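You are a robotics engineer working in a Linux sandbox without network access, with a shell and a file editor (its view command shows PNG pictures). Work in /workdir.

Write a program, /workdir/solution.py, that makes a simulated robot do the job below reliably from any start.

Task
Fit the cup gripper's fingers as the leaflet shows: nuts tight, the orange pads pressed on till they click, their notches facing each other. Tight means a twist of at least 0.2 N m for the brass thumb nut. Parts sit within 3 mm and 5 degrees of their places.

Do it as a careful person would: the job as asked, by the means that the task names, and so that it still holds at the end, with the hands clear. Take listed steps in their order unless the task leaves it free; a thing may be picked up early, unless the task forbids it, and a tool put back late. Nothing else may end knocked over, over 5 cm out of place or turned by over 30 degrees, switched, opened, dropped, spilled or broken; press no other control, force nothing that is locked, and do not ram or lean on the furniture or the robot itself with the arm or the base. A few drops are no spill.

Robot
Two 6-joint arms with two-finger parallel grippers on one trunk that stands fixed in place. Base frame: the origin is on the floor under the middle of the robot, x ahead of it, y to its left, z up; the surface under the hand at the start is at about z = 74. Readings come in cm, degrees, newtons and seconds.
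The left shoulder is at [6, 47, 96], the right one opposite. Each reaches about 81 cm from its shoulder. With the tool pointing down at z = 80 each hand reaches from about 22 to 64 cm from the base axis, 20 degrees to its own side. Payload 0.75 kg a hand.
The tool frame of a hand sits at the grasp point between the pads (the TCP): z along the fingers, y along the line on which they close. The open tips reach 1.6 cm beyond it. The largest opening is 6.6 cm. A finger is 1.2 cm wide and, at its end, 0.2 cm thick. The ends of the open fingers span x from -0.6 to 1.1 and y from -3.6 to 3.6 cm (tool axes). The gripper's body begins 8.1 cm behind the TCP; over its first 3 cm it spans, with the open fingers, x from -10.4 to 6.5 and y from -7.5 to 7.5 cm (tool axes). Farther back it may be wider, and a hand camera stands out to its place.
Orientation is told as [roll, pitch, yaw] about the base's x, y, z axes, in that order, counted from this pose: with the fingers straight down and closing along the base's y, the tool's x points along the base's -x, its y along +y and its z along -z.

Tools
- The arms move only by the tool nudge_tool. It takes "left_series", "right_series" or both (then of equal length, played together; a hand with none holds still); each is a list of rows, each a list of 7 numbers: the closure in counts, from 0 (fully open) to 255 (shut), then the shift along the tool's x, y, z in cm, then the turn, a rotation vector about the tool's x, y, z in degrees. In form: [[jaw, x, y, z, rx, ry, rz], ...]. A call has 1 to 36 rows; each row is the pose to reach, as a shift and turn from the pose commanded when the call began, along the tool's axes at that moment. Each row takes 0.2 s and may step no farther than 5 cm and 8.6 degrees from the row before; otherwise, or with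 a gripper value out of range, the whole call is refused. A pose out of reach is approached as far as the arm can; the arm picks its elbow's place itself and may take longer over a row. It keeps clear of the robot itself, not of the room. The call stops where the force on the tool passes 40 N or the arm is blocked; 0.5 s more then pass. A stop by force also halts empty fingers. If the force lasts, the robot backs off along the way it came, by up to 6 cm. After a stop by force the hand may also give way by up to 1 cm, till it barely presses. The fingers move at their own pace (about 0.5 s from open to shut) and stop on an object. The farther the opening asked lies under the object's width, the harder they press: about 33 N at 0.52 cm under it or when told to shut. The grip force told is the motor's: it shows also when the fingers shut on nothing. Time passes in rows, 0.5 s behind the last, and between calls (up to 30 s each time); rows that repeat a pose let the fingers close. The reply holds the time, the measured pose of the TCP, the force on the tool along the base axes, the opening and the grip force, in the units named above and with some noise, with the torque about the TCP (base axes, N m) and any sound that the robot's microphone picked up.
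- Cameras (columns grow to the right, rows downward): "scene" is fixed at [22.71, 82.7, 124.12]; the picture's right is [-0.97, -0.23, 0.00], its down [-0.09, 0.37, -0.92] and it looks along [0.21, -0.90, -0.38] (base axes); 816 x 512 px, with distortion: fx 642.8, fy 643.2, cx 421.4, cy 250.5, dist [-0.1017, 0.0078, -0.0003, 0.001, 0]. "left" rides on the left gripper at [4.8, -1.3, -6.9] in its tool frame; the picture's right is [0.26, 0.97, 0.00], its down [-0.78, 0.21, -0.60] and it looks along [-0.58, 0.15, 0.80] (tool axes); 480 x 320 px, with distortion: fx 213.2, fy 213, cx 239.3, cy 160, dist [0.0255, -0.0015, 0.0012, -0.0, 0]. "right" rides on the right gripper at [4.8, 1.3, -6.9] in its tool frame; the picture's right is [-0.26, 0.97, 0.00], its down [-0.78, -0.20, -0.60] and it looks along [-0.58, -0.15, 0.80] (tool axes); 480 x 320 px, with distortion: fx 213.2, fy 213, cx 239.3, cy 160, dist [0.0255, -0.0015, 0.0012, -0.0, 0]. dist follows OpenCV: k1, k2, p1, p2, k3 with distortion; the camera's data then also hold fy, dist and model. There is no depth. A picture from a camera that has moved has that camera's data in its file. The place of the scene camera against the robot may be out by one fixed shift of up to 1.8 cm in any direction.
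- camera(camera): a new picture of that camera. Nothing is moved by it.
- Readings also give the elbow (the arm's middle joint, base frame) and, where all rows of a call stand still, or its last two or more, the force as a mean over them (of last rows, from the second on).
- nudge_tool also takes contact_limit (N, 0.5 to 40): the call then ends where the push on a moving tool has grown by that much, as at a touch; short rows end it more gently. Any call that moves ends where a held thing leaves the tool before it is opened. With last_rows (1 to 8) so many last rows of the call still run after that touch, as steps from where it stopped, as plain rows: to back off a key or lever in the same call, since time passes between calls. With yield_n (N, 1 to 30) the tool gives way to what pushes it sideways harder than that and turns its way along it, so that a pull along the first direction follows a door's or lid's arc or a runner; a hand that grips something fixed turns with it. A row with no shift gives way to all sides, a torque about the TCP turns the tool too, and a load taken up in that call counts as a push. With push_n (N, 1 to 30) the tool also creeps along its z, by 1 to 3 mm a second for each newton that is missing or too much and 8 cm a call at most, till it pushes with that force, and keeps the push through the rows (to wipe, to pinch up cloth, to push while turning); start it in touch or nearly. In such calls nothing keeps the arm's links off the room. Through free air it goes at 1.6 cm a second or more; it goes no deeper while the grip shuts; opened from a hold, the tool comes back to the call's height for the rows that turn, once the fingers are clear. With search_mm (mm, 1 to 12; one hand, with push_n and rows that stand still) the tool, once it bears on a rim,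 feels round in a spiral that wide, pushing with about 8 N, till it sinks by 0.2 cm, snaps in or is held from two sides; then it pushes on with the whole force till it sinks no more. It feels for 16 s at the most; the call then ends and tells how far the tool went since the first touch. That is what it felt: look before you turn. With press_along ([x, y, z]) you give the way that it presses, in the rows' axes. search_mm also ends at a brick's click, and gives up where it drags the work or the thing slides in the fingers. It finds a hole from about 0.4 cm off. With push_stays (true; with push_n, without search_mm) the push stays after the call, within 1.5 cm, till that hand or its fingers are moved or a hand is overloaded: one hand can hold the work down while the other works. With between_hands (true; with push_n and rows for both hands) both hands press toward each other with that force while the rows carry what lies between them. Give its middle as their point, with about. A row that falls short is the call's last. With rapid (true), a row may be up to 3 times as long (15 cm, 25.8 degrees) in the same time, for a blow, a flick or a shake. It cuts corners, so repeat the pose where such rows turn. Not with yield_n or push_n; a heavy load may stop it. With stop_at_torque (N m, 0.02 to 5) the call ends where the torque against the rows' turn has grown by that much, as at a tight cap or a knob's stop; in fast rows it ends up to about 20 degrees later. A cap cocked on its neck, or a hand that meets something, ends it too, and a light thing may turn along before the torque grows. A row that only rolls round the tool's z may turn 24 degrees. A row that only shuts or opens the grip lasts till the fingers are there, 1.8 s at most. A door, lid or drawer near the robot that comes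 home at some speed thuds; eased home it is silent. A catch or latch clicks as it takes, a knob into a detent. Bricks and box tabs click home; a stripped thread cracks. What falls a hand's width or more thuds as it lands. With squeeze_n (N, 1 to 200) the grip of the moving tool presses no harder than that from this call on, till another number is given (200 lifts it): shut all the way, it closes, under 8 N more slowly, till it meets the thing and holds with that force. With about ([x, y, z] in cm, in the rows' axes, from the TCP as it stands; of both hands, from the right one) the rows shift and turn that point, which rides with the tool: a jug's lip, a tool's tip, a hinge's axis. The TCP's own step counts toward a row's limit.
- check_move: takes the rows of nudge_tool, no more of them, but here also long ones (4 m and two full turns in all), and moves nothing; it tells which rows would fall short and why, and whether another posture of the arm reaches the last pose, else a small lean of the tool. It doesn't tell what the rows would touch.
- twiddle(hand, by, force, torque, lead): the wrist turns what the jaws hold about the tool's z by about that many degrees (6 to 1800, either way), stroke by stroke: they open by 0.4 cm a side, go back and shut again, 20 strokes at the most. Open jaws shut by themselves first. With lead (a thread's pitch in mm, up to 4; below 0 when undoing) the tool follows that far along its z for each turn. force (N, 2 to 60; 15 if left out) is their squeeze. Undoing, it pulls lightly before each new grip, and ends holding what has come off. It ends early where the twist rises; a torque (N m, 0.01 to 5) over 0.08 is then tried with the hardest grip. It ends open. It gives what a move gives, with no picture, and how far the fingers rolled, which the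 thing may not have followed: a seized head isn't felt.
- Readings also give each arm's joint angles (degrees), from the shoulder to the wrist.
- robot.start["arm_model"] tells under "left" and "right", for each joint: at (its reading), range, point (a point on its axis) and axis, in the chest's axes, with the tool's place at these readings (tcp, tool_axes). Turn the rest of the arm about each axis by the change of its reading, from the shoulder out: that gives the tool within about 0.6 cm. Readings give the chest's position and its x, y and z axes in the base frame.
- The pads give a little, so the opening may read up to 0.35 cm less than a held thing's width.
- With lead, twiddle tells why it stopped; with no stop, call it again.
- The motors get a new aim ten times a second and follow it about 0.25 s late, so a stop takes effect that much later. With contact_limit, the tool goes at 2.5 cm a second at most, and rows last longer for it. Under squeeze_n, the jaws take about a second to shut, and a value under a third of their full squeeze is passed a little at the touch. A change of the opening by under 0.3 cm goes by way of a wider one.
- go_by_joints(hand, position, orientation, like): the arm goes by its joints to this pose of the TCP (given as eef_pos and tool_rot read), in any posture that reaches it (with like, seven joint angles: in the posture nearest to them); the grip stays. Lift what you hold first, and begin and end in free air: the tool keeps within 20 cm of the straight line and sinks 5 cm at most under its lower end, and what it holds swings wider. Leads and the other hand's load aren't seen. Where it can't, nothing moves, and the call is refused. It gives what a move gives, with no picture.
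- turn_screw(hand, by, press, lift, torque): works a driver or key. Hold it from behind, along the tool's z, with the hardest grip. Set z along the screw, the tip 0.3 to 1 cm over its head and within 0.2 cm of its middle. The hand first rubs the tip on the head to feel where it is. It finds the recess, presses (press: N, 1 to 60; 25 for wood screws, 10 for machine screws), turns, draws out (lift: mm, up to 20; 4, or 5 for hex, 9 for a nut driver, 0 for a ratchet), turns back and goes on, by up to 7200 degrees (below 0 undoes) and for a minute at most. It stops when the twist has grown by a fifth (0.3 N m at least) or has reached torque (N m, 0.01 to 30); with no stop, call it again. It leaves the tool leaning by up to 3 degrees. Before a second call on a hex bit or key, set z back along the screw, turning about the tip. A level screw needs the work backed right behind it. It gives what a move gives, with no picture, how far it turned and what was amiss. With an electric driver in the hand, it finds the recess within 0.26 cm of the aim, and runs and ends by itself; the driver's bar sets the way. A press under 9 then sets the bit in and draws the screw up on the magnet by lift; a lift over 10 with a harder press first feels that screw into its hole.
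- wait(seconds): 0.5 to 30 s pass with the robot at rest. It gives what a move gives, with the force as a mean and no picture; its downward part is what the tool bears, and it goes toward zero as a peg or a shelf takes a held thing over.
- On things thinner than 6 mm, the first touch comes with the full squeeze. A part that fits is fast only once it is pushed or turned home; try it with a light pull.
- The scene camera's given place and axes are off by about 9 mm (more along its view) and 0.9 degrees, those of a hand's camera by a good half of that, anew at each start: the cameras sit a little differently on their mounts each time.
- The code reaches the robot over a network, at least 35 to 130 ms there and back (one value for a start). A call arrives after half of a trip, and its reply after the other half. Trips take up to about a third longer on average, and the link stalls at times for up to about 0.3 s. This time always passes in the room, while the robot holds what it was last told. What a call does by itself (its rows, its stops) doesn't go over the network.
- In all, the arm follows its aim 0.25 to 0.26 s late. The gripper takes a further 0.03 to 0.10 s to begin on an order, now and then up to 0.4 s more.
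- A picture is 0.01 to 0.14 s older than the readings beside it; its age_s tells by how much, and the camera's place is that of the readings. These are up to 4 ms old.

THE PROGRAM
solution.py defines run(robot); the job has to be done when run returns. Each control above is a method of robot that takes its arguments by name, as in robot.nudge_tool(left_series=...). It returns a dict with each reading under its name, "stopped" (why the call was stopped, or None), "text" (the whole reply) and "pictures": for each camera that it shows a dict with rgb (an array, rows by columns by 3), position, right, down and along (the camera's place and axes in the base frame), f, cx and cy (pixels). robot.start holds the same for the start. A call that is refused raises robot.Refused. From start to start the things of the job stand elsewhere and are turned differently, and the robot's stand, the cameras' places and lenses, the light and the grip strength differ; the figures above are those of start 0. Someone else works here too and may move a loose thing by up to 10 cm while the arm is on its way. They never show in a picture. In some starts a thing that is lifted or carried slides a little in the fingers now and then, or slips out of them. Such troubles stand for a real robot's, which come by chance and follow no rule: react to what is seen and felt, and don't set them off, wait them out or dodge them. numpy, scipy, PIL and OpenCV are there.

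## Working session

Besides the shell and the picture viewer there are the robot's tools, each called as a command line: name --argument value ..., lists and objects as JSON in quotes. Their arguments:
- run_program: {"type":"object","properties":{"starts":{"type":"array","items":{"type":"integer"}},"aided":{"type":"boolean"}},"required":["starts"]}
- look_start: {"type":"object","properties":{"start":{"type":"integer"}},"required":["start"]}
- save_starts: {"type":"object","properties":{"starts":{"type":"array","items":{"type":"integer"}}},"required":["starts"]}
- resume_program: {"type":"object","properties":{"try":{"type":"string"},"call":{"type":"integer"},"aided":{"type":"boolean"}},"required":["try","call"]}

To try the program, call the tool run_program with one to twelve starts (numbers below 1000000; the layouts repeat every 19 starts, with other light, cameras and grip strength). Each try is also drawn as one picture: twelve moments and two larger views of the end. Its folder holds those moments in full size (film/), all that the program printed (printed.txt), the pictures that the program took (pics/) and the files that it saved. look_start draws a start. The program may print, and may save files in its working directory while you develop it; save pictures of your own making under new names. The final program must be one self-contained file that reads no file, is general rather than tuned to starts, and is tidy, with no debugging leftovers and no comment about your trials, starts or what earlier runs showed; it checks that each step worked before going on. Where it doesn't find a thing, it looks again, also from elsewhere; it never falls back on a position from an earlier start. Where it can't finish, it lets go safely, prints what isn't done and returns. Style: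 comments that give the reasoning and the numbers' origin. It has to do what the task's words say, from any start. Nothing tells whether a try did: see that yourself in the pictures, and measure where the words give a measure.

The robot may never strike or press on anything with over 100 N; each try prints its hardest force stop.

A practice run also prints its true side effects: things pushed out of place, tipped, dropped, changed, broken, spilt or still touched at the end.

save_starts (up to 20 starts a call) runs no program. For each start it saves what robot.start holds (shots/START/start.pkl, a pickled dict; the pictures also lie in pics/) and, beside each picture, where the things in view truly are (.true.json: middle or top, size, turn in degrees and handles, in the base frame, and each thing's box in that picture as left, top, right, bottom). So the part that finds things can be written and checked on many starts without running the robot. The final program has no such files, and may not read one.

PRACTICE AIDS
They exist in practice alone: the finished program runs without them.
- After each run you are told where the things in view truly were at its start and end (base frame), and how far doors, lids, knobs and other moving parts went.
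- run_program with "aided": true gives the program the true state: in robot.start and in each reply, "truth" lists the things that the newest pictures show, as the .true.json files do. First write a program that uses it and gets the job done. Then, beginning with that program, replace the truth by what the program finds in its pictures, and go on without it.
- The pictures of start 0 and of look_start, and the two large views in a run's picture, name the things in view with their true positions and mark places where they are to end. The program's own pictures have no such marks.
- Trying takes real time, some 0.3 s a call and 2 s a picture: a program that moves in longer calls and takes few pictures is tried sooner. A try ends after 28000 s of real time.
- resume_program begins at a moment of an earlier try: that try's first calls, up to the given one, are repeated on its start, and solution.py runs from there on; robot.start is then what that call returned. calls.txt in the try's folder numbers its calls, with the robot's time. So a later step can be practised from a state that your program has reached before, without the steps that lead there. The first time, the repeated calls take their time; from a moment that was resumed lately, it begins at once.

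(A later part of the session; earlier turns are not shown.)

```bash
cd /workdir; cat src/c_vision.py
```

```text
# ------------------------------------------------------------------------------------- pictures

class Picture:
    """One picture, with the camera's pose as read and, once it is fitted, as it truly was."""

    SLANTS = 8  # edge directions that are told apart

    def __init__(self, camera, data):
        self.camera = camera
        self.develop(cv2.GaussianBlur(np.array(data["rgb"], np.float32), (0, 0), 0.6))
        self.size = np.array(self.image.shape[1::-1])
        self.focal = np.array([data["f"], data.get("fy", data["f"])])
        self.centre = np.array([data["cx"], data["cy"]])
        self.distortion = np.array(data.get("dist", np.zeros(5)), float)
        self.read = shift(*data["position"])
        axes = np.array([data["right"], data["down"], data["along"]]).T
        self.read[:3, :3] = Rotation.from_matrix(axes).as_matrix()
        self.pose = self.read
        self.joints = None  # of the arm that carries the camera
        self.robot_parts = []  # (shape, pose in the camera's frame) of what the robot hides

    def develop(self, rgb):
        """Colour masks, and channels for edges. Log ratios red/green and green/blue are -0.2, 0.13 on the
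        mat, 0.0, 0.06 on steel, 0.2, 1.25 on brass and 0.6, 1.0 on the pads. Steel mirrors the mat and
        differs from it mostly in the first, which shadows and highlights don't change; so that is raised."""
        red, green, blue = cv2.split(rgb + 1)
        warm, yellow = np.log(red / green), np.log(green / blue)
        mat = np.median(warm[(warm < -0.12) & (yellow > 0.03)][::7].tolist() + [-0.2])
        self.tints = dict.fromkeys(SHAPES, (warm > mat + 0.045) & (warm < 0.2) & (yellow < 0.35))
        self.tints.update(pad=(warm > 0.42) & (yellow > 0.45), nut=(warm > 0.0) & (warm < 0.42) & (yellow > 0.55))
        self.dark = cv2.morphologyEx(np.uint8(rgb.max(2) < 60), cv2.MORPH_OPEN, np.ones((15, 15))) > 0
        warmth = 260 * (red - np.float32(np.exp(mat)) * green) / np.maximum(np.maximum(red, green), 70)
        self.image = cv2.merge([0.58 * (red + green + blue), warmth, 0.7 * (red - blue)])
        self.edges = self.edge_maps()

    def project(self, points):
        """Pixels of points given in the camera's frame (OpenCV's lens model)."""
        depth = np.maximum(points[..., 2], 1e-3)
        x, y = (points[..., 0] / depth).clip(-2, 2), (points[..., 1] / depth).clip(-2, 2)
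        (k1, k2, p1, p2), r2 = self.distortion[:4], x * x + y * y
        radial = 1 + r2 * (k1 + k2 * r2)
        return np.stack([x * radial + 2 * p1 * x * y + p2 * (r2 + 2 * x * x),
                         y * radial + 2 * p2 * x * y + p1 * (r2 + 2 * y * y)], -1) * self.focal + self.centre

    def contains(self, pixels):
        return ((pixels > 3) & (pixels < self.size - 4)).all(-1)

    def index(self, pixels):
        whole = (pixels + 0.5).astype(int).clip(0, self.size - 1)
        return whole[..., 1], whole[..., 0]

    def slant(self, across):
        return np.round(np.arctan2(across[..., 1], across[..., 0]) / np.pi * self.SLANTS).astype(int) % self.SLANTS

    def normals(self, points, directions):
        along = unit(self.project(points + 0.01 * directions) - self.project(points))
        return along[..., ::-1] * (1, -1)

    def edge_maps(self):
        """For each direction, how clearly (0 to 255) an edge runs that way; 6 grey levels a pixel give a half."""
        gx, gy = (cv2.Sobel(self.image, -1, dx, 1 - dx, scale=1 / 8) for dx in (1, 0))
        xx, xy, yy = (cv2.transform(a * b, np.ones((1, 3))) for a, b in ((gx, gx), (gx, gy), (gy, gy)))
        angles = np.float32(np.arange(self.SLANTS) * np.pi / self.SLANTS)
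        across = [np.sqrt(abs(xx * c * c + 2 * xy * c * s + yy * s * s)) for c, s in zip(np.cos(angles), np.sin(angles))]
        clear = (np.maximum(across[i] - 1.2 * across[i - self.SLANTS // 2] - 1.5, 0) for i in range(self.SLANTS))
        return np.array([np.uint8(255 * c / (c + 6)) for c in clear])

    def widened_edges(self):
        """The edge maps widened by 0, 1 and 2 pixels to each side."""
        return [self.edges] + [np.array([cv2.dilate(m, np.ones((size, size))) for m in self.edges]) for size in (3, 5)]

    def depths(self, blockers):
        """For each pixel, how far the view is free of the (shape, pose in the camera's frame) pairs."""
        grid = np.mgrid[:self.size[1]:4, :self.size[0]:4][::-1].reshape(2, -1).T + 1.5
        lens = np.array([[self.focal[0], 0, self.centre[0]], [0, self.focal[1], self.centre[1]], [0, 0, 1]])
        rays = np.c_[cv2.undistortPoints(grid[:, None].copy(), lens, self.distortion)[:, 0], np.ones(len(grid))]
        depth = np.full(len(grid), 200.0)
        for shape, pose in blockers:
            back = invert(pose)
            depth = np.minimum(depth, shape.entry(back[:3, 3], rotate(back, rays), 0.1))
        return np.float32(depth).reshape(-(-self.size[1] // 4), -1).repeat(4, 0).repeat(4, 1)

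    def nearest_edges(self, pixels, normals, reach, shiny):
        """The way along each normal to the likeliest edge (NaN for none), and that edge's contrast."""
        steps = np.arange(-reach - 1, reach + 1.01, 0.5)
        line = pixels[:, None] + steps[:, None] * normals[:, None]
        profile = sum(cv2.remap(self.image, np.float32(line + k * normals[:, None, ::-1] * (1, -1)), None,
                                cv2.INTER_LINEAR, borderMode=cv2.BORDER_REPLICATE) for k in (-1, 0, 1)) / 3
        change = (profile[:, 2:] - profile[:, :-2]) / np.sqrt(3)
        slope = length(change * (0.35 if shiny else 1, 1, 1))  # highlights make false edges, so colour counts more
        before, here, after, steps = slope[:, :-2], slope[:, 1:-1], slope[:, 2:], steps[2:-2]
        peak = (here >= before) & (here > after) & (length(change[:, 1:-1]) > 2)  # the grain gives up to 2 grey levels
        best = np.arange(len(here)), (peak * np.sqrt(here) * np.exp(-0.5 * (steps / (0.6 * reach)) ** 2)).argmax(1)
        fine = 0.25 * (before - after)[best] / np.minimum((before - 2 * here + after)[best], -1e-6)
        return np.where(peak[best], steps[best[1]] + fine, np.nan), here[best]


class Fit:
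    """A shape fitted to the edges of one picture, starting from an expected pose and its spread."""

    def __init__(self, picture, shape, expected, spread, blockers, seed=0):
        self.picture, self.shape, self.expected, self.blockers = picture, shape, expected, blockers
        self.spread, self.offset, self.shiny = spread, np.zeros(6), shape is SHAPES["dowel"]
        self.count = self.match = self.blur = 0
        self.least = 0.46 if self.shiny else 0.53
        self.sample()
        if self.count >= 8:
            self.blur = np.sqrt(np.einsum("ij,jk,ik->i", self.slopes, spread, self.slopes).mean())
            if self.blur > 1.5:
                self.rough_search(np.random.default_rng(seed))
            for reach in (3.5, 2.5, 2.0):
                if self.sample() >= 8:
                    self.refine(reach)

    @property
    def pose(self):
        return self.expected @ twist(self.offset)

    @property
    def good(self):
        """Right fits match 0.65 to 0.95 of the edges, or less on a dowel, whose sides mirror the table.
        The wider the search, the more edges match by chance."""
        return self.match > self.least + 0.015 * min(self.blur, 8) and self.surprise < 5

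    @property
    def evidence(self):
        """For choosing between poses: the length of the edges found, less that of those missed.
        Edges that fall together in the picture count once."""
        if not self.match:
            return 0
        crowd = np.exp(-0.5 * (length(self.pixels - self.pixels[:, None]) / 2) ** 2).sum(1)
        return ((self.hits - 0.6) / crowd).sum()

    def sample(self):
        """Picks edge points 3 pixels apart that nothing hides, and how the pose moves them."""
        picture, pose = self.picture, self.pose
        points, directions, ids = self.shape.outline(invert(pose)[:3, 3], 3 / picture.focal[0])
        seen = place(pose, points)
        keep = np.flatnonzero(picture.contains(picture.project(seen)))
        for shape, where in self.blockers:
            back = invert(where)
            keep = keep[~shape.hides(back[:3, 3], place(back, seen[keep]), grow=0.08, short=0.3)]
        self.points, self.ids, self.count, self.match = points[keep], ids[keep], len(keep), 0
        self.shares = np.bincount(self.ids)[self.ids] ** -0.6  # long edges alone fit in many places
        self.pixels = picture.project(seen[keep])
        self.normals = picture.normals(seen[keep], rotate(pose, directions[keep]))
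        moved = picture.project(place(pose @ twist(1e-4 * np.eye(6)), self.points))
        self.slopes = ((moved - self.pixels) * self.normals).sum(-1).T / 1e-4
        return self.count

    def rough_search(self, random):
        """Draws poses from the spread and closes in on those whose edges lie on the picture's."""
        picture, shares = self.picture, np.cumsum(self.shares)
        every = np.unique(np.searchsorted(shares, np.linspace(0, shares[-1], 150)))
        points, slants = self.points[every], picture.slant(self.normals[every])
        low = (self.pixels.min(0) - 4 * self.blur - 12).astype(int).clip(0)
        high = (self.pixels.max(0) + 4 * self.blur + 12).astype(int).clip(None, picture.size)
        maps = np.float32(picture.edges[:, low[1]:high[1], low[0]:high[0]])
        maps = [m - cv2.blur(m, (21, 21)) for m in maps]  # clutter counts for nothing
        spread = 2 * self.spread
        for width in np.geomspace(np.clip(self.blur / 3, 1.2, 4), 1, 4 if self.blur < 5 else 8):
            soft = np.array([cv2.GaussianBlur(m, (0, 0), width) for m in maps])
            tries = random.multivariate_normal(self.offset, spread, 500 if self.blur < 5 else 2000, check_valid="ignore")
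            pixels = picture.project(place(self.expected @ twist(tries), points))
            column, row = np.moveaxis((pixels - low + 0.5).astype(int).clip(0, high - low - 1), -1, 0)
            best = tries[np.argsort(-soft[slants, row, column].sum(1))[:30]]
            self.offset, spread = best[:4].mean(0), 1.3 * np.cov(best.T)

    def refine(self, reach):
        """One robust least-squares step. Shading shifts a whole edge by some 0.35 pixels, so an edge
        counts as two measurements at most; edges that crowd each other are easily mistaken."""
        gaps, contrast = self.picture.nearest_edges(self.pixels, self.normals, reach, self.shiny)
        found, gaps = np.isfinite(gaps), np.nan_to_num(gaps)
        weights = found * contrast / (contrast + 8) / np.maximum(np.bincount(self.ids)[self.ids] / 2, 2) / 0.35 ** 2
        pairs = cKDTree(self.pixels).query_pairs(3.5, output_type="ndarray")
        a, b = pairs.T
        crowded = (self.ids[a] != self.ids[b]) & (abs((self.normals[a] * self.normals[b]).sum(1)) > 0.9)
        weights[pairs[crowded].ravel()] *= 0.2
        wanted = gaps + self.slopes @ self.offset
        for _ in range(6):
            robust = weights / (1 + ((wanted - self.slopes @ self.offset) / (reach / 4)) ** 2)
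            self.information = self.slopes.T @ (self.slopes * robust[:, None])
            self.offset = self.spread @ np.linalg.solve(np.eye(6) + self.information @ self.spread,
                                                        self.slopes.T @ (robust * wanted))
        left = wanted - self.slopes @ self.offset
        self.pull = self.slopes.T @ (robust * left)
        self.surprise = np.sqrt(abs(self.offset @ self.pull))  # in standard deviations of the spread
        self.hits = found & (abs(left) < 1.0)
        self.match = np.average(self.hits, weights=self.shares)


# -------------------------------------------------------------------------------------- the map

class Thing:
    def __init__(self, kind):
        self.kind, self.shape = kind, SHAPES[kind]
        self.holder = None  # the hand that carries it; its pose is then kept in the tool frame
        self.side = None  # the side of the body on which it has been fitted
        self.sight = None  # True or False where the last picture showed it, or showed it missing
        self.misses = 0  # how many pictures have shown it missing since it was last seen


class Map:
    """Poses of things, cameras and arms in one Kalman filter. Each entry has six error terms.

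    A hand camera truly is at base * links(readings + offsets) * sway * mount. Base, offsets and
    mount are fixed for a start. Sway is the little that they leave, and fades as the arm moves.
    """

    SWAY = np.r_[[0.05] * 3, [0.12 * DEG] * 3]

    def __init__(self, start):
        self.frames, self.slots, self.spread, self.things = {}, {}, np.zeros((0, 0)), []
        self.shoulders, self.mounts, self.offsets, self.last_tool = {}, {}, {}, {}
        self.target = None  # the thing that is being fetched or carried
        # The spreads are the task's figures for cameras and readings, taken a little wide.
        self.enter("scene", Picture("scene", start["pictures"]["scene"]).read, [1.2, 1.2, 1.5] + [1.0 * DEG] * 3)
        for hand in ("left", "right"):
            self.shoulders[hand] = shift(*np.add(start["chest position"], start["arm_model"][hand]["point"][1]))
            self.mounts[hand] = invert(tool_reading(start, hand)) @ Picture(hand, start["pictures"][hand]).read
            self.offsets[hand], self.last_tool[hand] = np.zeros(6), np.eye(4)
            self.enter((hand, "base"), self.shoulders[hand], [0.5] * 3 + [0.3 * DEG] * 3)
            self.enter((hand, "offsets"), None, np.array([1.0, 0.8, 0.8, 3.5, 3.0, 3.5]) * DEG)
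            self.enter((hand, "sway"), np.eye(4), self.SWAY)
            self.enter((hand, "mount"), self.mounts[hand], [0.35, 0.35, 0.6] + [0.35 * DEG] * 3)
        self.priors = {key: self.spread[slot, slot].copy() for key, slot in self.slots.items()}

    def enter(self, key, pose, deviations):
        """Sets an entry, unrelated to all others."""
        if key not in self.slots:
            self.slots[key] = slice(len(self.spread), len(self.spread) + 6)
            self.spread = np.pad(self.spread, (0, 6))
        slot = self.slots[key]
        self.frames[key] = pose
        self.spread[slot] = self.spread[:, slot] = 0
        self.spread[slot, slot] = np.diag(np.square(deviations))

    def admit(self, thing, frame, spread):
        """Adds to a thing's spread that of a twist in a frame on it. A round thing's own turn is left out."""
        axes, slot = adjoint(frame), self.slots[thing]
        if thing.kind in ROUND:
            axes[5] = 0
        self.spread[slot, slot] += axes @ spread @ axes.T

    def loosen(self, thing, slide, rise, tilt, turn):
        """Admits that a thing may have moved: sideways, up, and about level and upright axes."""
        self.admit(thing, invert(self.pose(thing)) @ shift(*self.middle(thing)),
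                   np.diag(np.square([slide, slide, rise, tilt, tilt, turn])))

    def loosen_held(self, thing, slide, swing):
        """Admits that a thing may have slid between the fingertips, or swung about the pinch."""
        self.admit(thing, invert(self.frames[thing]) @ shift(TIP_X, 0, PAD_Z),
                   np.diag(np.square([slide, slide / 3, slide, swing / 3, swing, swing / 3])))

    def put(self, thing, pose, *looseness):
        if thing not in self.things:
            self.things.append(thing)
        thing.holder = None
        self.enter(thing, pose, np.zeros(6))
        self.loosen(thing, *looseness)

    def put_in_hand(self, thing, hand, pose, *looseness):
        thing.holder = hand
        self.enter(thing, pose, np.zeros(6))
        self.loosen_held(thing, *looseness)

    def tool(self, hand, joints):
        return self.frames[hand, "base"] @ links(joints + self.offsets[hand])[-1] @ self.frames[hand, "sway"]

    def joints(self, hand, tools):
        """The joint readings at which the tool truly has these poses."""
        from_base = invert(self.frames[hand, "base"]) @ tools @ invert(self.frames[hand, "sway"])
        return joints_for(from_base) - self.offsets[hand]

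    def pose(self, thing):
        return self.last_tool[thing.holder] @ self.frames[thing] if thing.holder else self.frames[thing]

    def middle(self, thing):
        return place(self.pose(thing), [thing.shape.middle])[0]

    def camera(self, picture):
        hand = picture.camera
        return self.frames[hand] if hand == "scene" else self.tool(hand, picture.joints) @ self.frames[hand, "mount"]

    def moved(self, hand, joints):
        """Takes note of an arm's move: its sway is another one after some 15 cm or 40 degrees."""
        way = untwist(invert(self.last_tool[hand]) @ self.tool(hand, joints))
        keep, slot = np.exp(-length(way[:3]) / 15 - length(way[3:]) / (40 * DEG)), self.slots[hand, "sway"]
        self.frames[hand, "sway"] = twist(keep * untwist(self.frames[hand, "sway"]))
        self.spread[slot] *= keep
        self.spread[:, slot] *= keep
        self.spread[slot, slot] += np.diag((1 - keep ** 2) * self.SWAY ** 2)
        self.last_tool[hand] = self.tool(hand, joints)

    def effect(self, key, pose):
        """The twist that the error terms give an entry which stands at this pose."""
        out = np.zeros((6, len(self.spread)))
        out[:, self.slots[key]] = adjoint(pose)
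        return out

    def tool_effect(self, hand, joints):
        base = self.frames[hand, "base"]
        out = self.effect((hand, "base"), base) + self.effect((hand, "sway"), self.tool(hand, joints))
        out[:, self.slots[hand, "offsets"]] = adjoint(base) @ joint_twists(joints + self.offsets[hand])
        return out

    def in_view(self, picture, thing):
        """A thing's pose in a camera's frame (for None, the tool's), and how the error terms move it."""
        hand = picture.camera
        if thing is None or thing.holder == hand:
            mount = self.frames[hand, "mount"]
            pose = np.eye(4) if thing is None else self.frames[thing]
            effect = (0 if thing is None else self.effect(thing, pose)) - self.effect((hand, "mount"), mount)
            return invert(mount) @ pose, adjoint(invert(pose)) @ effect
        camera, pose = self.camera(picture), self.frames[thing]
        effect = self.effect(thing, pose) - self.effect(hand if hand == "scene" else (hand, "mount"), camera)
        if hand != "scene":
            effect -= self.tool_effect(hand, picture.joints)
        return invert(camera) @ pose, adjoint(invert(pose)) @ effect

    def fit(self, picture, thing, change=np.eye(4)):
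        """Fits a thing (for None, the open fingers) where it is expected, or with its frame changed."""
        expected, effect = self.in_view(picture, thing)
        expected, effect = expected @ change, adjoint(invert(change)) @ effect
        spread = effect @ self.spread @ effect.T
        if thing is None:
            return Fit(picture, OPEN_JAWS, expected, spread, [])
        others = [other for other in self.things if other is not thing and other.holder in (None, picture.camera)]
        back = invert(self.camera(picture))
        blockers = picture.robot_parts + [(other.shape, back @ self.pose(other)) for other in others]
        fit = Fit(picture, thing.shape, expected, spread, blockers)
        for seed in range(1, 1 + min(int(fit.blur / 3), 4)):  # a wide search may end in the wrong place
            fit = max(fit, Fit(picture, thing.shape, expected, spread, blockers, seed), key=lambda fit: fit.match)
        return fit

    def absorb(self, fit, thing):
        """The filter's update, made twice over since the first errors are large."""
        total = np.zeros(len(self.spread))
        for _ in range(2):
            pose, effect = self.in_view(fit.picture, thing)
            gain = self.spread @ effect.T @ np.linalg.inv(np.eye(6) + fit.information @ effect @ self.spread @ effect.T)
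            step = gain @ (fit.pull - fit.information @ (untwist(invert(fit.pose) @ pose) - effect @ total)) - total
            total += step
            for key, slot in self.slots.items():
                if self.frames[key] is None:
                    self.offsets[key[0]] = self.offsets[key[0]] + step[slot]
                else:
                    self.frames[key] = self.frames[key] @ twist(step[slot])
        self.spread -= gain @ fit.information @ effect @ self.spread
        self.spread = (self.spread + self.spread.T) / 2
        if fit.picture.joints is not None:
            self.last_tool[fit.picture.camera] = self.tool(fit.picture.camera, fit.picture.joints)

    def study(self, camera, data, opening=None):
        """Fits all that is known to a new picture, large things first, and returns the picture."""
        picture = Picture(camera, data)
        if camera != "scene":
            picture.joints = joints_for(invert(self.shoulders[camera]) @ picture.read @ invert(self.mounts[camera]))
            self.moved(camera, picture.joints)
            if opening > FULL_OPENING - 0.1:  # the open fingers show where the camera sits on the hand
                fit = self.fit(picture, None)
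                if fit.match > 0.6 and fit.surprise < 6:
                    self.absorb(fit, None)
            picture.robot_parts = [(jaws(opening), invert(self.frames[camera, "mount"]))]
        for thing in sorted(self.things, key=lambda thing: list(SHAPES).index(thing.kind)):
            self.check(picture, thing)
        picture.pose = self.camera(picture)
        return picture

    def distrust(self, camera):
        """Gives back half of the first doubt about a camera and its arm, after a fit that misled."""
        for key, prior in self.priors.items():
            if camera in (key, key[0]):
                self.spread[self.slots[key], self.slots[key]] += prior / 4

    def second_thoughts(self, fit, thing):
        """A thing mostly stays as it was, which tells more than one picture can. So a slide, in the
        fingers or on the table, is only admitted where it fits clearly better, and a swing only
        where nothing else fits: along the line of sight a swing is easily imagined."""
        for slide, swing, enough in ((0.5, 0.5 * DEG, 0.3), (0.6, 15 * DEG, 0.1)):
            if fit.count < 8 or fit.match > fit.least + enough:
                break
            before = self.spread.copy()
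            if thing.holder:
                self.loosen_held(thing, slide, swing)
            else:
                self.loosen(thing, slide, 0, 0, swing)
            wider = self.fit(fit.picture, thing)
            if wider.good and wider.match > fit.match + 0.2:
                fit = wider
            else:
                self.spread = before
        return fit

    def check(self, picture, thing):
        """Takes a thing's fit if it is good; a poor one in plain view means that the thing is gone."""
        thing.sight = None
        if thing.holder not in (None, picture.camera):
            return
        fit = self.fit(picture, thing)
        if thing.kind == "body" and fit.count > 100 and not fit.good:  # it is bolted down: the fault is ours
            self.distrust(picture.camera)
            fit = self.fit(picture, thing)
        if thing is self.target:
            fit = self.second_thoughts(fit, thing)
        if fit.count < 8 or fit.blur > fit.count / 3 and not thing.holder:
            return  # too little shows to be told from its surroundings
        if fit.good:
            self.absorb(fit, thing)
            thing.sight, thing.misses = True, 0
            if thing.kind == "leaflet":  # its print is full of false edges, so it must not sway the calibration
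                self.loosen(thing, 0.7, 0.1, 0.2 * DEG, 1 * DEG)
        elif fit.count > 20 and fit.match < 0.75 * fit.least:
            thing.sight, thing.misses = False, thing.misses + 1

    def rethink(self, thing, pictures, margin=0):
        """Turns a thing to a lookalike pose, if one fits better by the margin. Returns whether it did."""
        def evidence(change):
            return sum(self.fit(picture, thing, change).evidence for picture in pictures)

        self.loosen(thing, 0.1, 0.02, 0.1 * DEG, 1 * DEG)
        change = max(invert(self.pose(thing)) @ lookalikes(thing.kind, self.pose(thing)), key=evidence)
        if better := evidence(change) > max(evidence(np.eye(4)), 0) + margin + 1e-3:
            self.put(thing, self.pose(thing) @ change, 0.2, 0.05, 0.5 * DEG, 3 * DEG)
        return better
```

```bash
cd /workdir; cat dev/hooks.py; cat dev/sum.sh; cat dev/x10.py dev/x12.py; cat dev/audit.py; cat dev/ed.py
```

```text
# ======== development hooks (not in the final program)
import pickle, time, traceback, sys, json, warnings, builtins
warnings.filterwarnings('ignore','Gimbal')
np.set_printoptions(suppress=True,linewidth=220,precision=2)
LIMIT=2200; CPU=800; LOG=open('log.txt','w'); REC=[]; FITS=[]; T0=time.time(); NOW={'t':0,'n':0,'truth':{}}
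def log(*a):
    builtins.print('[%d %.0f]'%(NOW['n'],NOW['t']),*a,file=LOG,flush=True)
def print(*a):
    log('!!',*a)
    if sys.exc_info()[0]: log('!! at',' < '.join(f.name for f in traceback.extract_tb(sys.exc_info()[2])[::-1]))
    builtins.print(*a)
class Spy:
    def __init__(s,r): s.r=r; s.start=r.start; s.Refused=r.Refused; NOW['truth']=r.start.get('truth')
    def __getattr__(s,name):
        def call(**kw):
            o=getattr(s.r,name)(**kw); NOW['n']+=1; NOW['t']=o.get('time_s',NOW['t'])
            if NOW['t']>LIMIT or time.process_time()>CPU: raise SystemExit('time limit')
            if o.get('truth'):
                NOW['truth']=o['truth']
                for nm in {x['name'] for x in o['truth']}:
                    L=[x for x in o['truth'] if x['name']==nm]
                    if len(L)>1: SEEN[nm]=L
            REC.append((name,kw,{k:v for k,v in o.items() if k!='pictures'}))
            extra=[l for l in o['text'].split('\n') if l and not l.startswith(('time_s','left_','right_','chest','left joints','right joints','truth'))]
            if name!='camera':
                h=kw.get('hand') or ('left' if 'left_series' in kw else 'right')
                log('  ',name[:5],h[0],len(kw.get(h+'_series',[])),{k[:5]:v for k,v in kw.items() if 'series' not in k and k!='hand'} or '',o.get(h+'_eef_pos'),'F',o.get(h+'_ft_force'),'M',o.get(h+'_moment'),'w',o.get(h+'_grip_width'),*extra,*([o['stopped']] if o['stopped'] and not any(o['stopped'] in e for e in extra) else []))
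            elif o.get('heard'): log('   heard',o['heard'])
            return o
        return call
def dots(im,uv,col,s):
    for u in uv: cv2.circle(im,(int(round((u[0]+.5)*s*4-2)),int(round((u[1]+.5)*s*4-2))),3,col,-1,cv2.LINE_AA,2)
_fit=Map.fit
def _logfit(self,p,t,*a,**k):
    f=_fit(self,p,t,*a,**k); f.kind=(t.kind.upper() if t is self.target else t.kind) if t else 'jaws'; FITS.append(f); return f
Map.fit=_logfit
_study=Map.study
def _logstudy(self,camera,*a,**k):
    NOW['pic']=a[0]; NOW['opening']=a[1] if len(a)>1 else None
    FITS.clear(); p=_study(self,camera,*a,**k); s=2; p.raw=a[0]; p.opening=NOW['opening']
    log('  pic',camera[0],' '.join('%s:%d/%.2f/%.1f/%.1f'%(f.kind[:2],f.count,f.match,f.blur,f.surprise) for f in FITS if f.match and (f.kind.isupper() or f.kind=='body' or not f.good)))
    im=cv2.resize(np.uint8(p.raw['rgb'])[...,::-1],None,fx=s,fy=s,interpolation=cv2.INTER_CUBIC)
    for f in FITS:
        if f.match and f.kind!='jaws': dots(im,f.pixels[f.hits],(0,255,0),s); dots(im,f.pixels[~f.hits],(0,0,255),s)
    cv2.imwrite('fit_%03d_%s.jpg'%(NOW['n'],camera),im); return p
Map.study=_logstudy
def deg(R): return np.degrees(Rotation.from_matrix(R[:3,:3]).as_euler('xyz'))
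NAMES={'dowel':'steel dowel','finger':'gripper finger','nut':'brass thumb nut','pad':'finger pad','block':'dowel block'}
def tell(m,t):
    c=m.middle(t); tr=[x for x in NOW['truth'] or [] if x['name']==NAMES.get(t.kind)]; x=min(tr,key=lambda x:length(c-x['centre'])) if tr else None
    return '%s %s %s %s'%(t.kind,t.holder or '',c,deg(m.pose(t)).round(1))+(' TRUE %s %s %s'%(x['centre'],x['yaw'],x['tilt']) if x and length(c-x['centre'])<5 else '')
def show(m):
    for t in m.things: log('   ',tell(m,t))
class Pk(pickle.Pickler):
    def persistent_id(s,o):
        if isinstance(o,Spy): return ('robot',)
        if isinstance(o,type) and globals().get(o.__name__) is o: return ('g',o.__name__)
        if isinstance(o,Shape): return next((('s',k) for k,v in SHAPES.items() if v is o),None)
        if isinstance(o,np.ndarray) and o.size>100000: return ('none',)
def load_job(path,robot):
    class U(pickle.Unpickler):
        def persistent_load(s,p): return robot if p[0]=='robot' else globals()[p[1]] if p[0]=='g' else SHAPES[p[1]] if p[0]=='s' else None
    NOW['n'],job=U(open(path,'rb')).load(); return job
def wrap(cls,name,before=None,after=None):
    f=getattr(cls,name)
    def g(self,*a,**k):
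        if before: before(self,*a,**k)
        r=f(self,*a,**k)
        if after: after(self,r,*a,**k)
        return r
    setattr(cls,name,g)
def _lean(T): return np.degrees(np.arccos(-T[2,2].clip(-1,1)))
def _save(j,kind): Pk(open('state_%03d.pkl'%NOW['n'],'wb')).dump((NOW['n'],j)); log('== advance',kind,'cpu %.0f'%time.process_time())
wrap(Job,'advance',_save)
wrap(Cell,'take_stock',None,lambda c,r:show(c.map))
wrap(Cell,'find',lambda c,k:log('= find',k),lambda c,r,k:log('= found',tell(c.map,c.things(k)[-1])) if r else log('= notfound',k,[(x['centre'],x['yaw'],x['tilt']) for x in SEEN.get(NAMES[k],[])]))
wrap(Cell,'forget',lambda c,t:log('= forget',tell(c.map,t)))
wrap(Map,'rethink',None,lambda m,r,t,*a:r and log('= rethink',tell(m,t)))
SEEN={}
wrap(Cell,'confirm',None,lambda c,r,t,*a:log('= confirm',r,tell(c.map,t)))
def _searched(c,r,k,pics,spots,*a,**kw):
    log('  search',k,'%.2f'%r[0],None if r[1] is None else (place(r[1],[SHAPES[k].middle])[0],r[1][2,:3]))
    if NOW['n']>40: pickle.dump(dict(kind=k,pics=[(p.camera,p.raw,p.pose,p.opening,p.robot_parts[0][1]) for p in pics],spots=spots,others=[(o.kind,c.map.pose(o)) for o in c.map.things],truth=SEEN.get(NAMES[k]),now=NOW['truth']),open('search_%03d.pkl'%NOW['n'],'wb'))
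wrap(Cell,'search',None,_searched)
wrap(Job,'pick',lambda j,m:log('= pick',m.hand,tell(j.map,m.thing),'cost %.1f'%m.cost,'pinch',m.point,m.width,'lean %.0f'%_lean(j.map.pose(m.thing)@m.twin@m.hold),'skew %.0f'%(length(m.squaring)/DEG),'station',None if m.stations is None else m.stations[0,:3,3]))
wrap(Job,'still_held',None,lambda j,r,t:log('    held',tell(j.map,t),'in hand',place(j.map.frames[t],[t.shape.middle])[0],j.map.frames[t][:3,2]))
wrap(Job,'insert',lambda j,t,s:log('= insert',t.kind,j.seat(t.kind,s)[:3,3]),lambda j,r,t,s:log('= inserted',tell(j.map,t),np.array(j.offset(t,j.seat(t.kind,s)))*[1,1,1/DEG]))
wrap(Job,'set_down',lambda j,t,*s:log('= set_down',t.kind),lambda j,r,t,*s:log('= set',tell(j.map,t)))
wrap(Job,'slide_home',lambda j,t,g,e:log('    slide from',np.array(j.offset(t,g()))*[1,1,1/DEG]),lambda j,r,t,g,e:log('    slid to',np.array(j.offset(t,g()))*[1,1,1/DEG]))
wrap(Job,'tighten',lambda j,t:log('= tighten',tell(j.map,t)),lambda j,r,t:log('= tightened',tell(j.map,t),j.offset(t,j.seat('nut',t.side))[1]))
wrap(Planner,'swing',None,lambda p,r,*a:log('= swing',r[0],'lean %.0f'%_lean(r[1][0]),len(r[1])*7.5))
wrap(Job,'stroke',None,lambda j,r,n,h,T,tq,fast:log('    stroke',tq,r[0],'%.0f deg'%(r[1]*360),[(t['centre'][2],t['yaw']) for t in NOW['truth'] or [] if 'nut' in t['name'] and length(j.map.middle(n)-t['centre'])<4]))
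wrap(Job,'inspect',None,lambda j,r,t,s,*a:log('= inspect',r,tell(j.map,t),np.array(j.offset(t,j.seat(t.kind,s)))*[1,1,1/DEG]))
DUMP=[]
_chk=Map.check
def chk(self,p,t):
    if t is self.target and p.camera!='scene':
        e,eff=self.in_view(p,t); back=invert(self.camera(p))
        DUMP.append(dict(n=NOW['n'],rgb=NOW['pic'],kind=t.kind,held=t.holder,expected=e,spread=eff@self.spread@eff.T,mount=self.frames[p.camera,'mount'],opening=NOW['opening'],others=[(o.kind,back@self.pose(o)) for o in self.things if o is not t],truth=NOW['truth'],camera=self.camera(p)))
    _chk(self,p,t)
RESUME=None
_run=run
def run(robot):
    robot=Spy(robot)
    try:
        if RESUME:
            job=load_job(RESUME,robot); Cell.take_stock=lambda c:None; Job.__init__=lambda j,r:vars(j).update(vars(job))
        _run(robot)
    except BaseException: log(traceback.format_exc()); builtins.print(traceback.format_exc()[-300:])
    finally: pickle.dump(REC,open('rec.pkl','wb')); log('real %.0f s cpu %.0f s mem %d'%(time.time()-T0,time.process_time(),__import__('resource').getrusage(0).ru_maxrss//1024))
#!/bin/bash
# sum.sh run_start [first last] : compact story of a run
awk -v a=${2:-0} -v b=${3:-9999} '{n=substr($1,2)+0} (n>=a && n<=b)' /workdir/runs/$1/log.txt | grep -E "\] (= (${PAT:-DROP|pick|found|notfound|forget|rethink|inserted|inspect})|!! [^a]|real)" | sed -E 's/ +/ /g; s/pinch \[[^]]*\]//; s/station None/SEAT/; s/station .*/st/; s/skew 0 //; s/^\[([0-9]+) [0-9]+\] =?/\1/; s/\[ /[/g; s/([0-9]\.[0-9])[0-9]/\1/g; s/Trying again, since//' | cut -c1-${W:-150}
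# stress test: each part is dropped once, somewhere between lift and seat; no tightening
Job.tighten=lambda j,n:None
RNG=np.random.default_rng(); DROPS={'left':None,'count':collections.Counter()}
def _arm_drop(j,m):
    k=m.thing.kind
    DROPS['left']=None
    if DROPS['count'][k]<1+(RNG.random()<.15): DROPS['left']=RNG.uniform(3,55)
wrap(Job,'pick',_arm_drop)
_drive=Cell.drive
def drive(self,hand,path,**o):
    t=self.held(hand)
    if t and DROPS['left'] is not None:
        arm=self.arms[hand]; fine=resample(np.vstack([arm.joints,path]),1.0,3*DEG); P=self.map.tool(hand,np.vstack([arm.joints,fine]))[:,:3,3]
        d=np.cumsum(length(np.diff(P,axis=0)))
        if not o.get('free',True): d=d*0+1e9; DROPS['left']=None
        elif d[-1]>DROPS['left']:
            i=np.searchsorted(d,DROPS['left']); DROPS['left']=None; DROPS['count'][t.kind]+=1
            if i: _drive(self,hand,fine[:i+1][::-2][::-1])
            log('= DROP',tell(self.map,t)); arm.set_jaws(arm.opening+RNG.uniform(.4,1.0)); arm.set_jaws(0); raise Trouble('dropped on purpose')
        else: DROPS['left']-=d[-1]
    return _drive(self,hand,path,**o)
Cell.drive=drive
LIMIT=2000
# on top of x10: now and then a finger is set down aslant, and a nut is laid upside down
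_adv=Job.advance; TRIED=set()
def lay(job,thing,face):
    pl=job.planner; keep=globals()['rests']; F=keep(thing.kind)[face]
    globals()['rests']=lambda k:[F]
    try: st,there=pl.relays(thing)
    finally: globals()['rests']=keep
    mv=pl.direct(thing,{h:c.min(0) for h,c in there.items()},st); log('= lay',thing.kind,face,'cost',mv.cost)
    if not np.isfinite(mv.cost): return False
    job.pick(mv); job.set_down(thing,st); return True
def adv(j,kind):
    if kind not in TRIED and kind in('finger','nut') and len(j.cell.things(kind))==2:
        TRIED.add(kind); t=min(j.cell.things(kind),key=lambda t:length(j.map.middle(t)-(32,0,75)))
        if kind=='finger' and RNG.random()<.3:
            DROPS['count'][kind]+=2; m=j.planner.fetch(t); log('= lay aslant',m.cost)
            if np.isfinite(m.cost):
                j.pick(m); j.set_down(t,j.planner.stations(t,[resting('finger',hanging(0,0)@spin(X,35*DEG)@invert(m.hold))])); return
        if kind=='nut' and RNG.random()<.4:
            DROPS['count'][kind]+=2; lay(j,t,1) and lay(j,t,2); return
    return _adv(j,kind)
Job.advance=adv
LIMIT=2600; CPU=700
# per try: snaps heard, tightening evidence, largest forces, troubles
import sys,glob,re,pickle
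import numpy as np
for d in sorted(glob.glob('/workdir/runs/%s_*'%sys.argv[1])):
    L=open(d+'/log.txt').read().split('\n'); R=pickle.load(open(d+'/rec.pkl','rb'))
    heard=[str(o['heard']) for n,k,o in R if o.get('heard')]
    out=[]; cur=None
    for l in L:
        if '= tighten ' in l: cur=[]
        m=re.search(r'stroke ([\d.]+) (True|False) (\d+) deg \[(.*)\]',l)
        if m and cur is not None: cur.append((float(m[1]),m[2][0],re.findall(r'\(([\d.]+), (-?[\d.]+)\)',m[4])))
        if '= tightened' in l:
            i=max(i for i,c in enumerate(cur) if c[0]==.15); y=[float(c[2][0][1]) for c in cur[i:] if c[2]]
            out.append(''.join(c[1] for c in cur[i:])+(' %+.0f'%((y[-1]-y[0]+180)%360-180) if y else ''))
    F=max(np.linalg.norm(o[h+'_ft_force']) for n,k,o in R for h in('left','right') if h+'_ft_force' in o)
    G=max(o[h+'_grasp_force'] for n,k,o in R for h in('left','right') if h+'_grasp_force' in o)
    print(d.split('_')[-1],'snaps',sum('snap' in h for h in heard),'other',[h[:25] for h in heard if 'snap' not in h],'nuts',out,'Fmax %.0f grip %.0f'%(F,G),L[-2].split('] ')[-1])
def edit(p,*pairs):
    s=open(p).read()
    for a,b in zip(pairs[::2],pairs[1::2]):
        assert s.count(a)==1,(p,s.count(a),a); s=s.replace(a,b)
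    open(p,'w').write(s)
```

```bash
cd /workdir; for s in 91; do W=170 dev/sum.sh 033_start$s; done; ls runs/033_start91 | grep -v fit_ | head -60
```

```text
34 pick left dowel [31.1 23.9 76.2 ] [-0. -0. 0.] TRUE [30.8, 23.6, 76.2] -49.0 0 cost 0.8  1.2 lean 22 SEAT
43!!  the dowel has slipped out
43 forget dowel left [31. 23.8 78.7] [0. -0. -26.] TRUE [31.0, 23.7, 76.2] -56.0 2
133 notfound dowel [([30.9, 23.7, 76.2], -55.0, 0), ([45.4, -5.1, 77.0], -5.0, 0)]
133 pick left dowel [45.5 -4.7 76.8] [-0.5 -0.5 0. ] TRUE [45.4, -5.1, 77.0] -5.0 0 cost 2.6  1.2 lean 31 SEAT
146!!  the dowel has slipped out
146 forget dowel left [44.5 -4.5 81.7] [0.2 0.5 166.7]
178 found dowel [42.7 -4.5 74.5] [0.2 90. -0.7] TRUE [42.6, -4.8, 74.6] -90.0 90
287 found dowel [46.5 -1.9 76.7] [-0. 0. -0.]
287 pick right dowel [42.6 -4.5 74.6 ] [180. 89.8 179.3] TRUE [42.6, -4.8, 74.6] -90.0 90 cost 11.0  1.2 lean 7 st
300 DROP dowel right [40.0 -3.0 80.3] [11.3 -88.4 8.2] TRUE [40.0, -3.3, 80.4] 36.0 89
302!!  dropped on purpose
302 forget dowel right [40.0 -3.0 80.3] [11.3 -88.4 8.2]
333 found dowel [40.8 -6.5 74.5] [178.8 90. 123.6] TRUE [40.8, -6.8, 74.6] -145.0 90
333 pick right dowel [40.8 -6.5 74.5] [178.8 90. 123.6] TRUE [40.8, -6.8, 74.6] -145.0 90 cost 11.6  1.2 lean 0 st
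344!!  something may have been moved
344 pick right dowel [40.8 -6.4 74.5] [178.8 90. 123.8] TRUE [40.8, -6.8, 74.6] -145.0 90 cost 11.9  1.2 lean 7 st
353!!  something may have been moved
353 pick right dowel [40.8 -6.5 74.6 ] [178.7 90. 123.8] TRUE [40.8, -6.8, 74.6] -145.0 90 cost 11.3  1.2 lean 0 st
364!!  something may have been moved
364 pick right dowel [40.7 -6.3 74.6 ] [179.8 89.9 124.7] TRUE [40.8, -6.8, 74.6] -145.0 90 cost 11.7  1.2 lean 0 st
373!!  something may have been moved
374 pick right dowel [40.8 -6.4 74.5] [179.8 89.7 124.9] TRUE [40.8, -6.8, 74.6] -145.0 90 cost 13.5  1.2 lean 15 st
383!!  something may have been moved
383 pick right dowel [40.7 -6.5 74.6] [179.4 89.7 125. ] TRUE [40.8, -6.8, 74.6] -145.0 90 cost 11.4  1.2 lean 0 st
392!!  something may have been moved
392 pick right dowel [40.8 -6.5 74.6] [180. 89.7 125. ] TRUE [40.8, -6.8, 74.6] -145.0 90 cost 11.6  1.2 lean 7 st
402!!  something may have been moved
402 pick right dowel [40.7 -6.4 74.6] [179.6 89.6 125.1] TRUE [40.8, -6.8, 74.6] -145.0 90 cost 12.1  1.2 lean 15 st
414!!  something may have been moved
414!! Giving up, since something may have been moved
415!! Not done: 2 of the dowels, 2 of the fingers, 2 of the nuts, 2 of the pads
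415real 1927 s cpu 582 s mem 270
calls.txt
film
film.png
log.txt
pics
printed.txt
rec.pkl
search_057.pkl
search_081.pkl
search_090.pkl
search_106.pkl
search_109.pkl
search_117.pkl
search_167.pkl
search_174.pkl
search_189.pkl
search_198.pkl
search_215.pkl
search_221.pkl
search_234.pkl
search_242.pkl
search_263.pkl
search_272.pkl
search_278.pkl
search_318.pkl
search_328.pkl
solution.py
state_034.pkl
state_045.pkl
state_149.pkl
state_304.pkl
state_344.pkl
state_353.pkl
state_364.pkl
state_374.pkl
state_383.pkl
state_392.pkl
state_402.pkl
```

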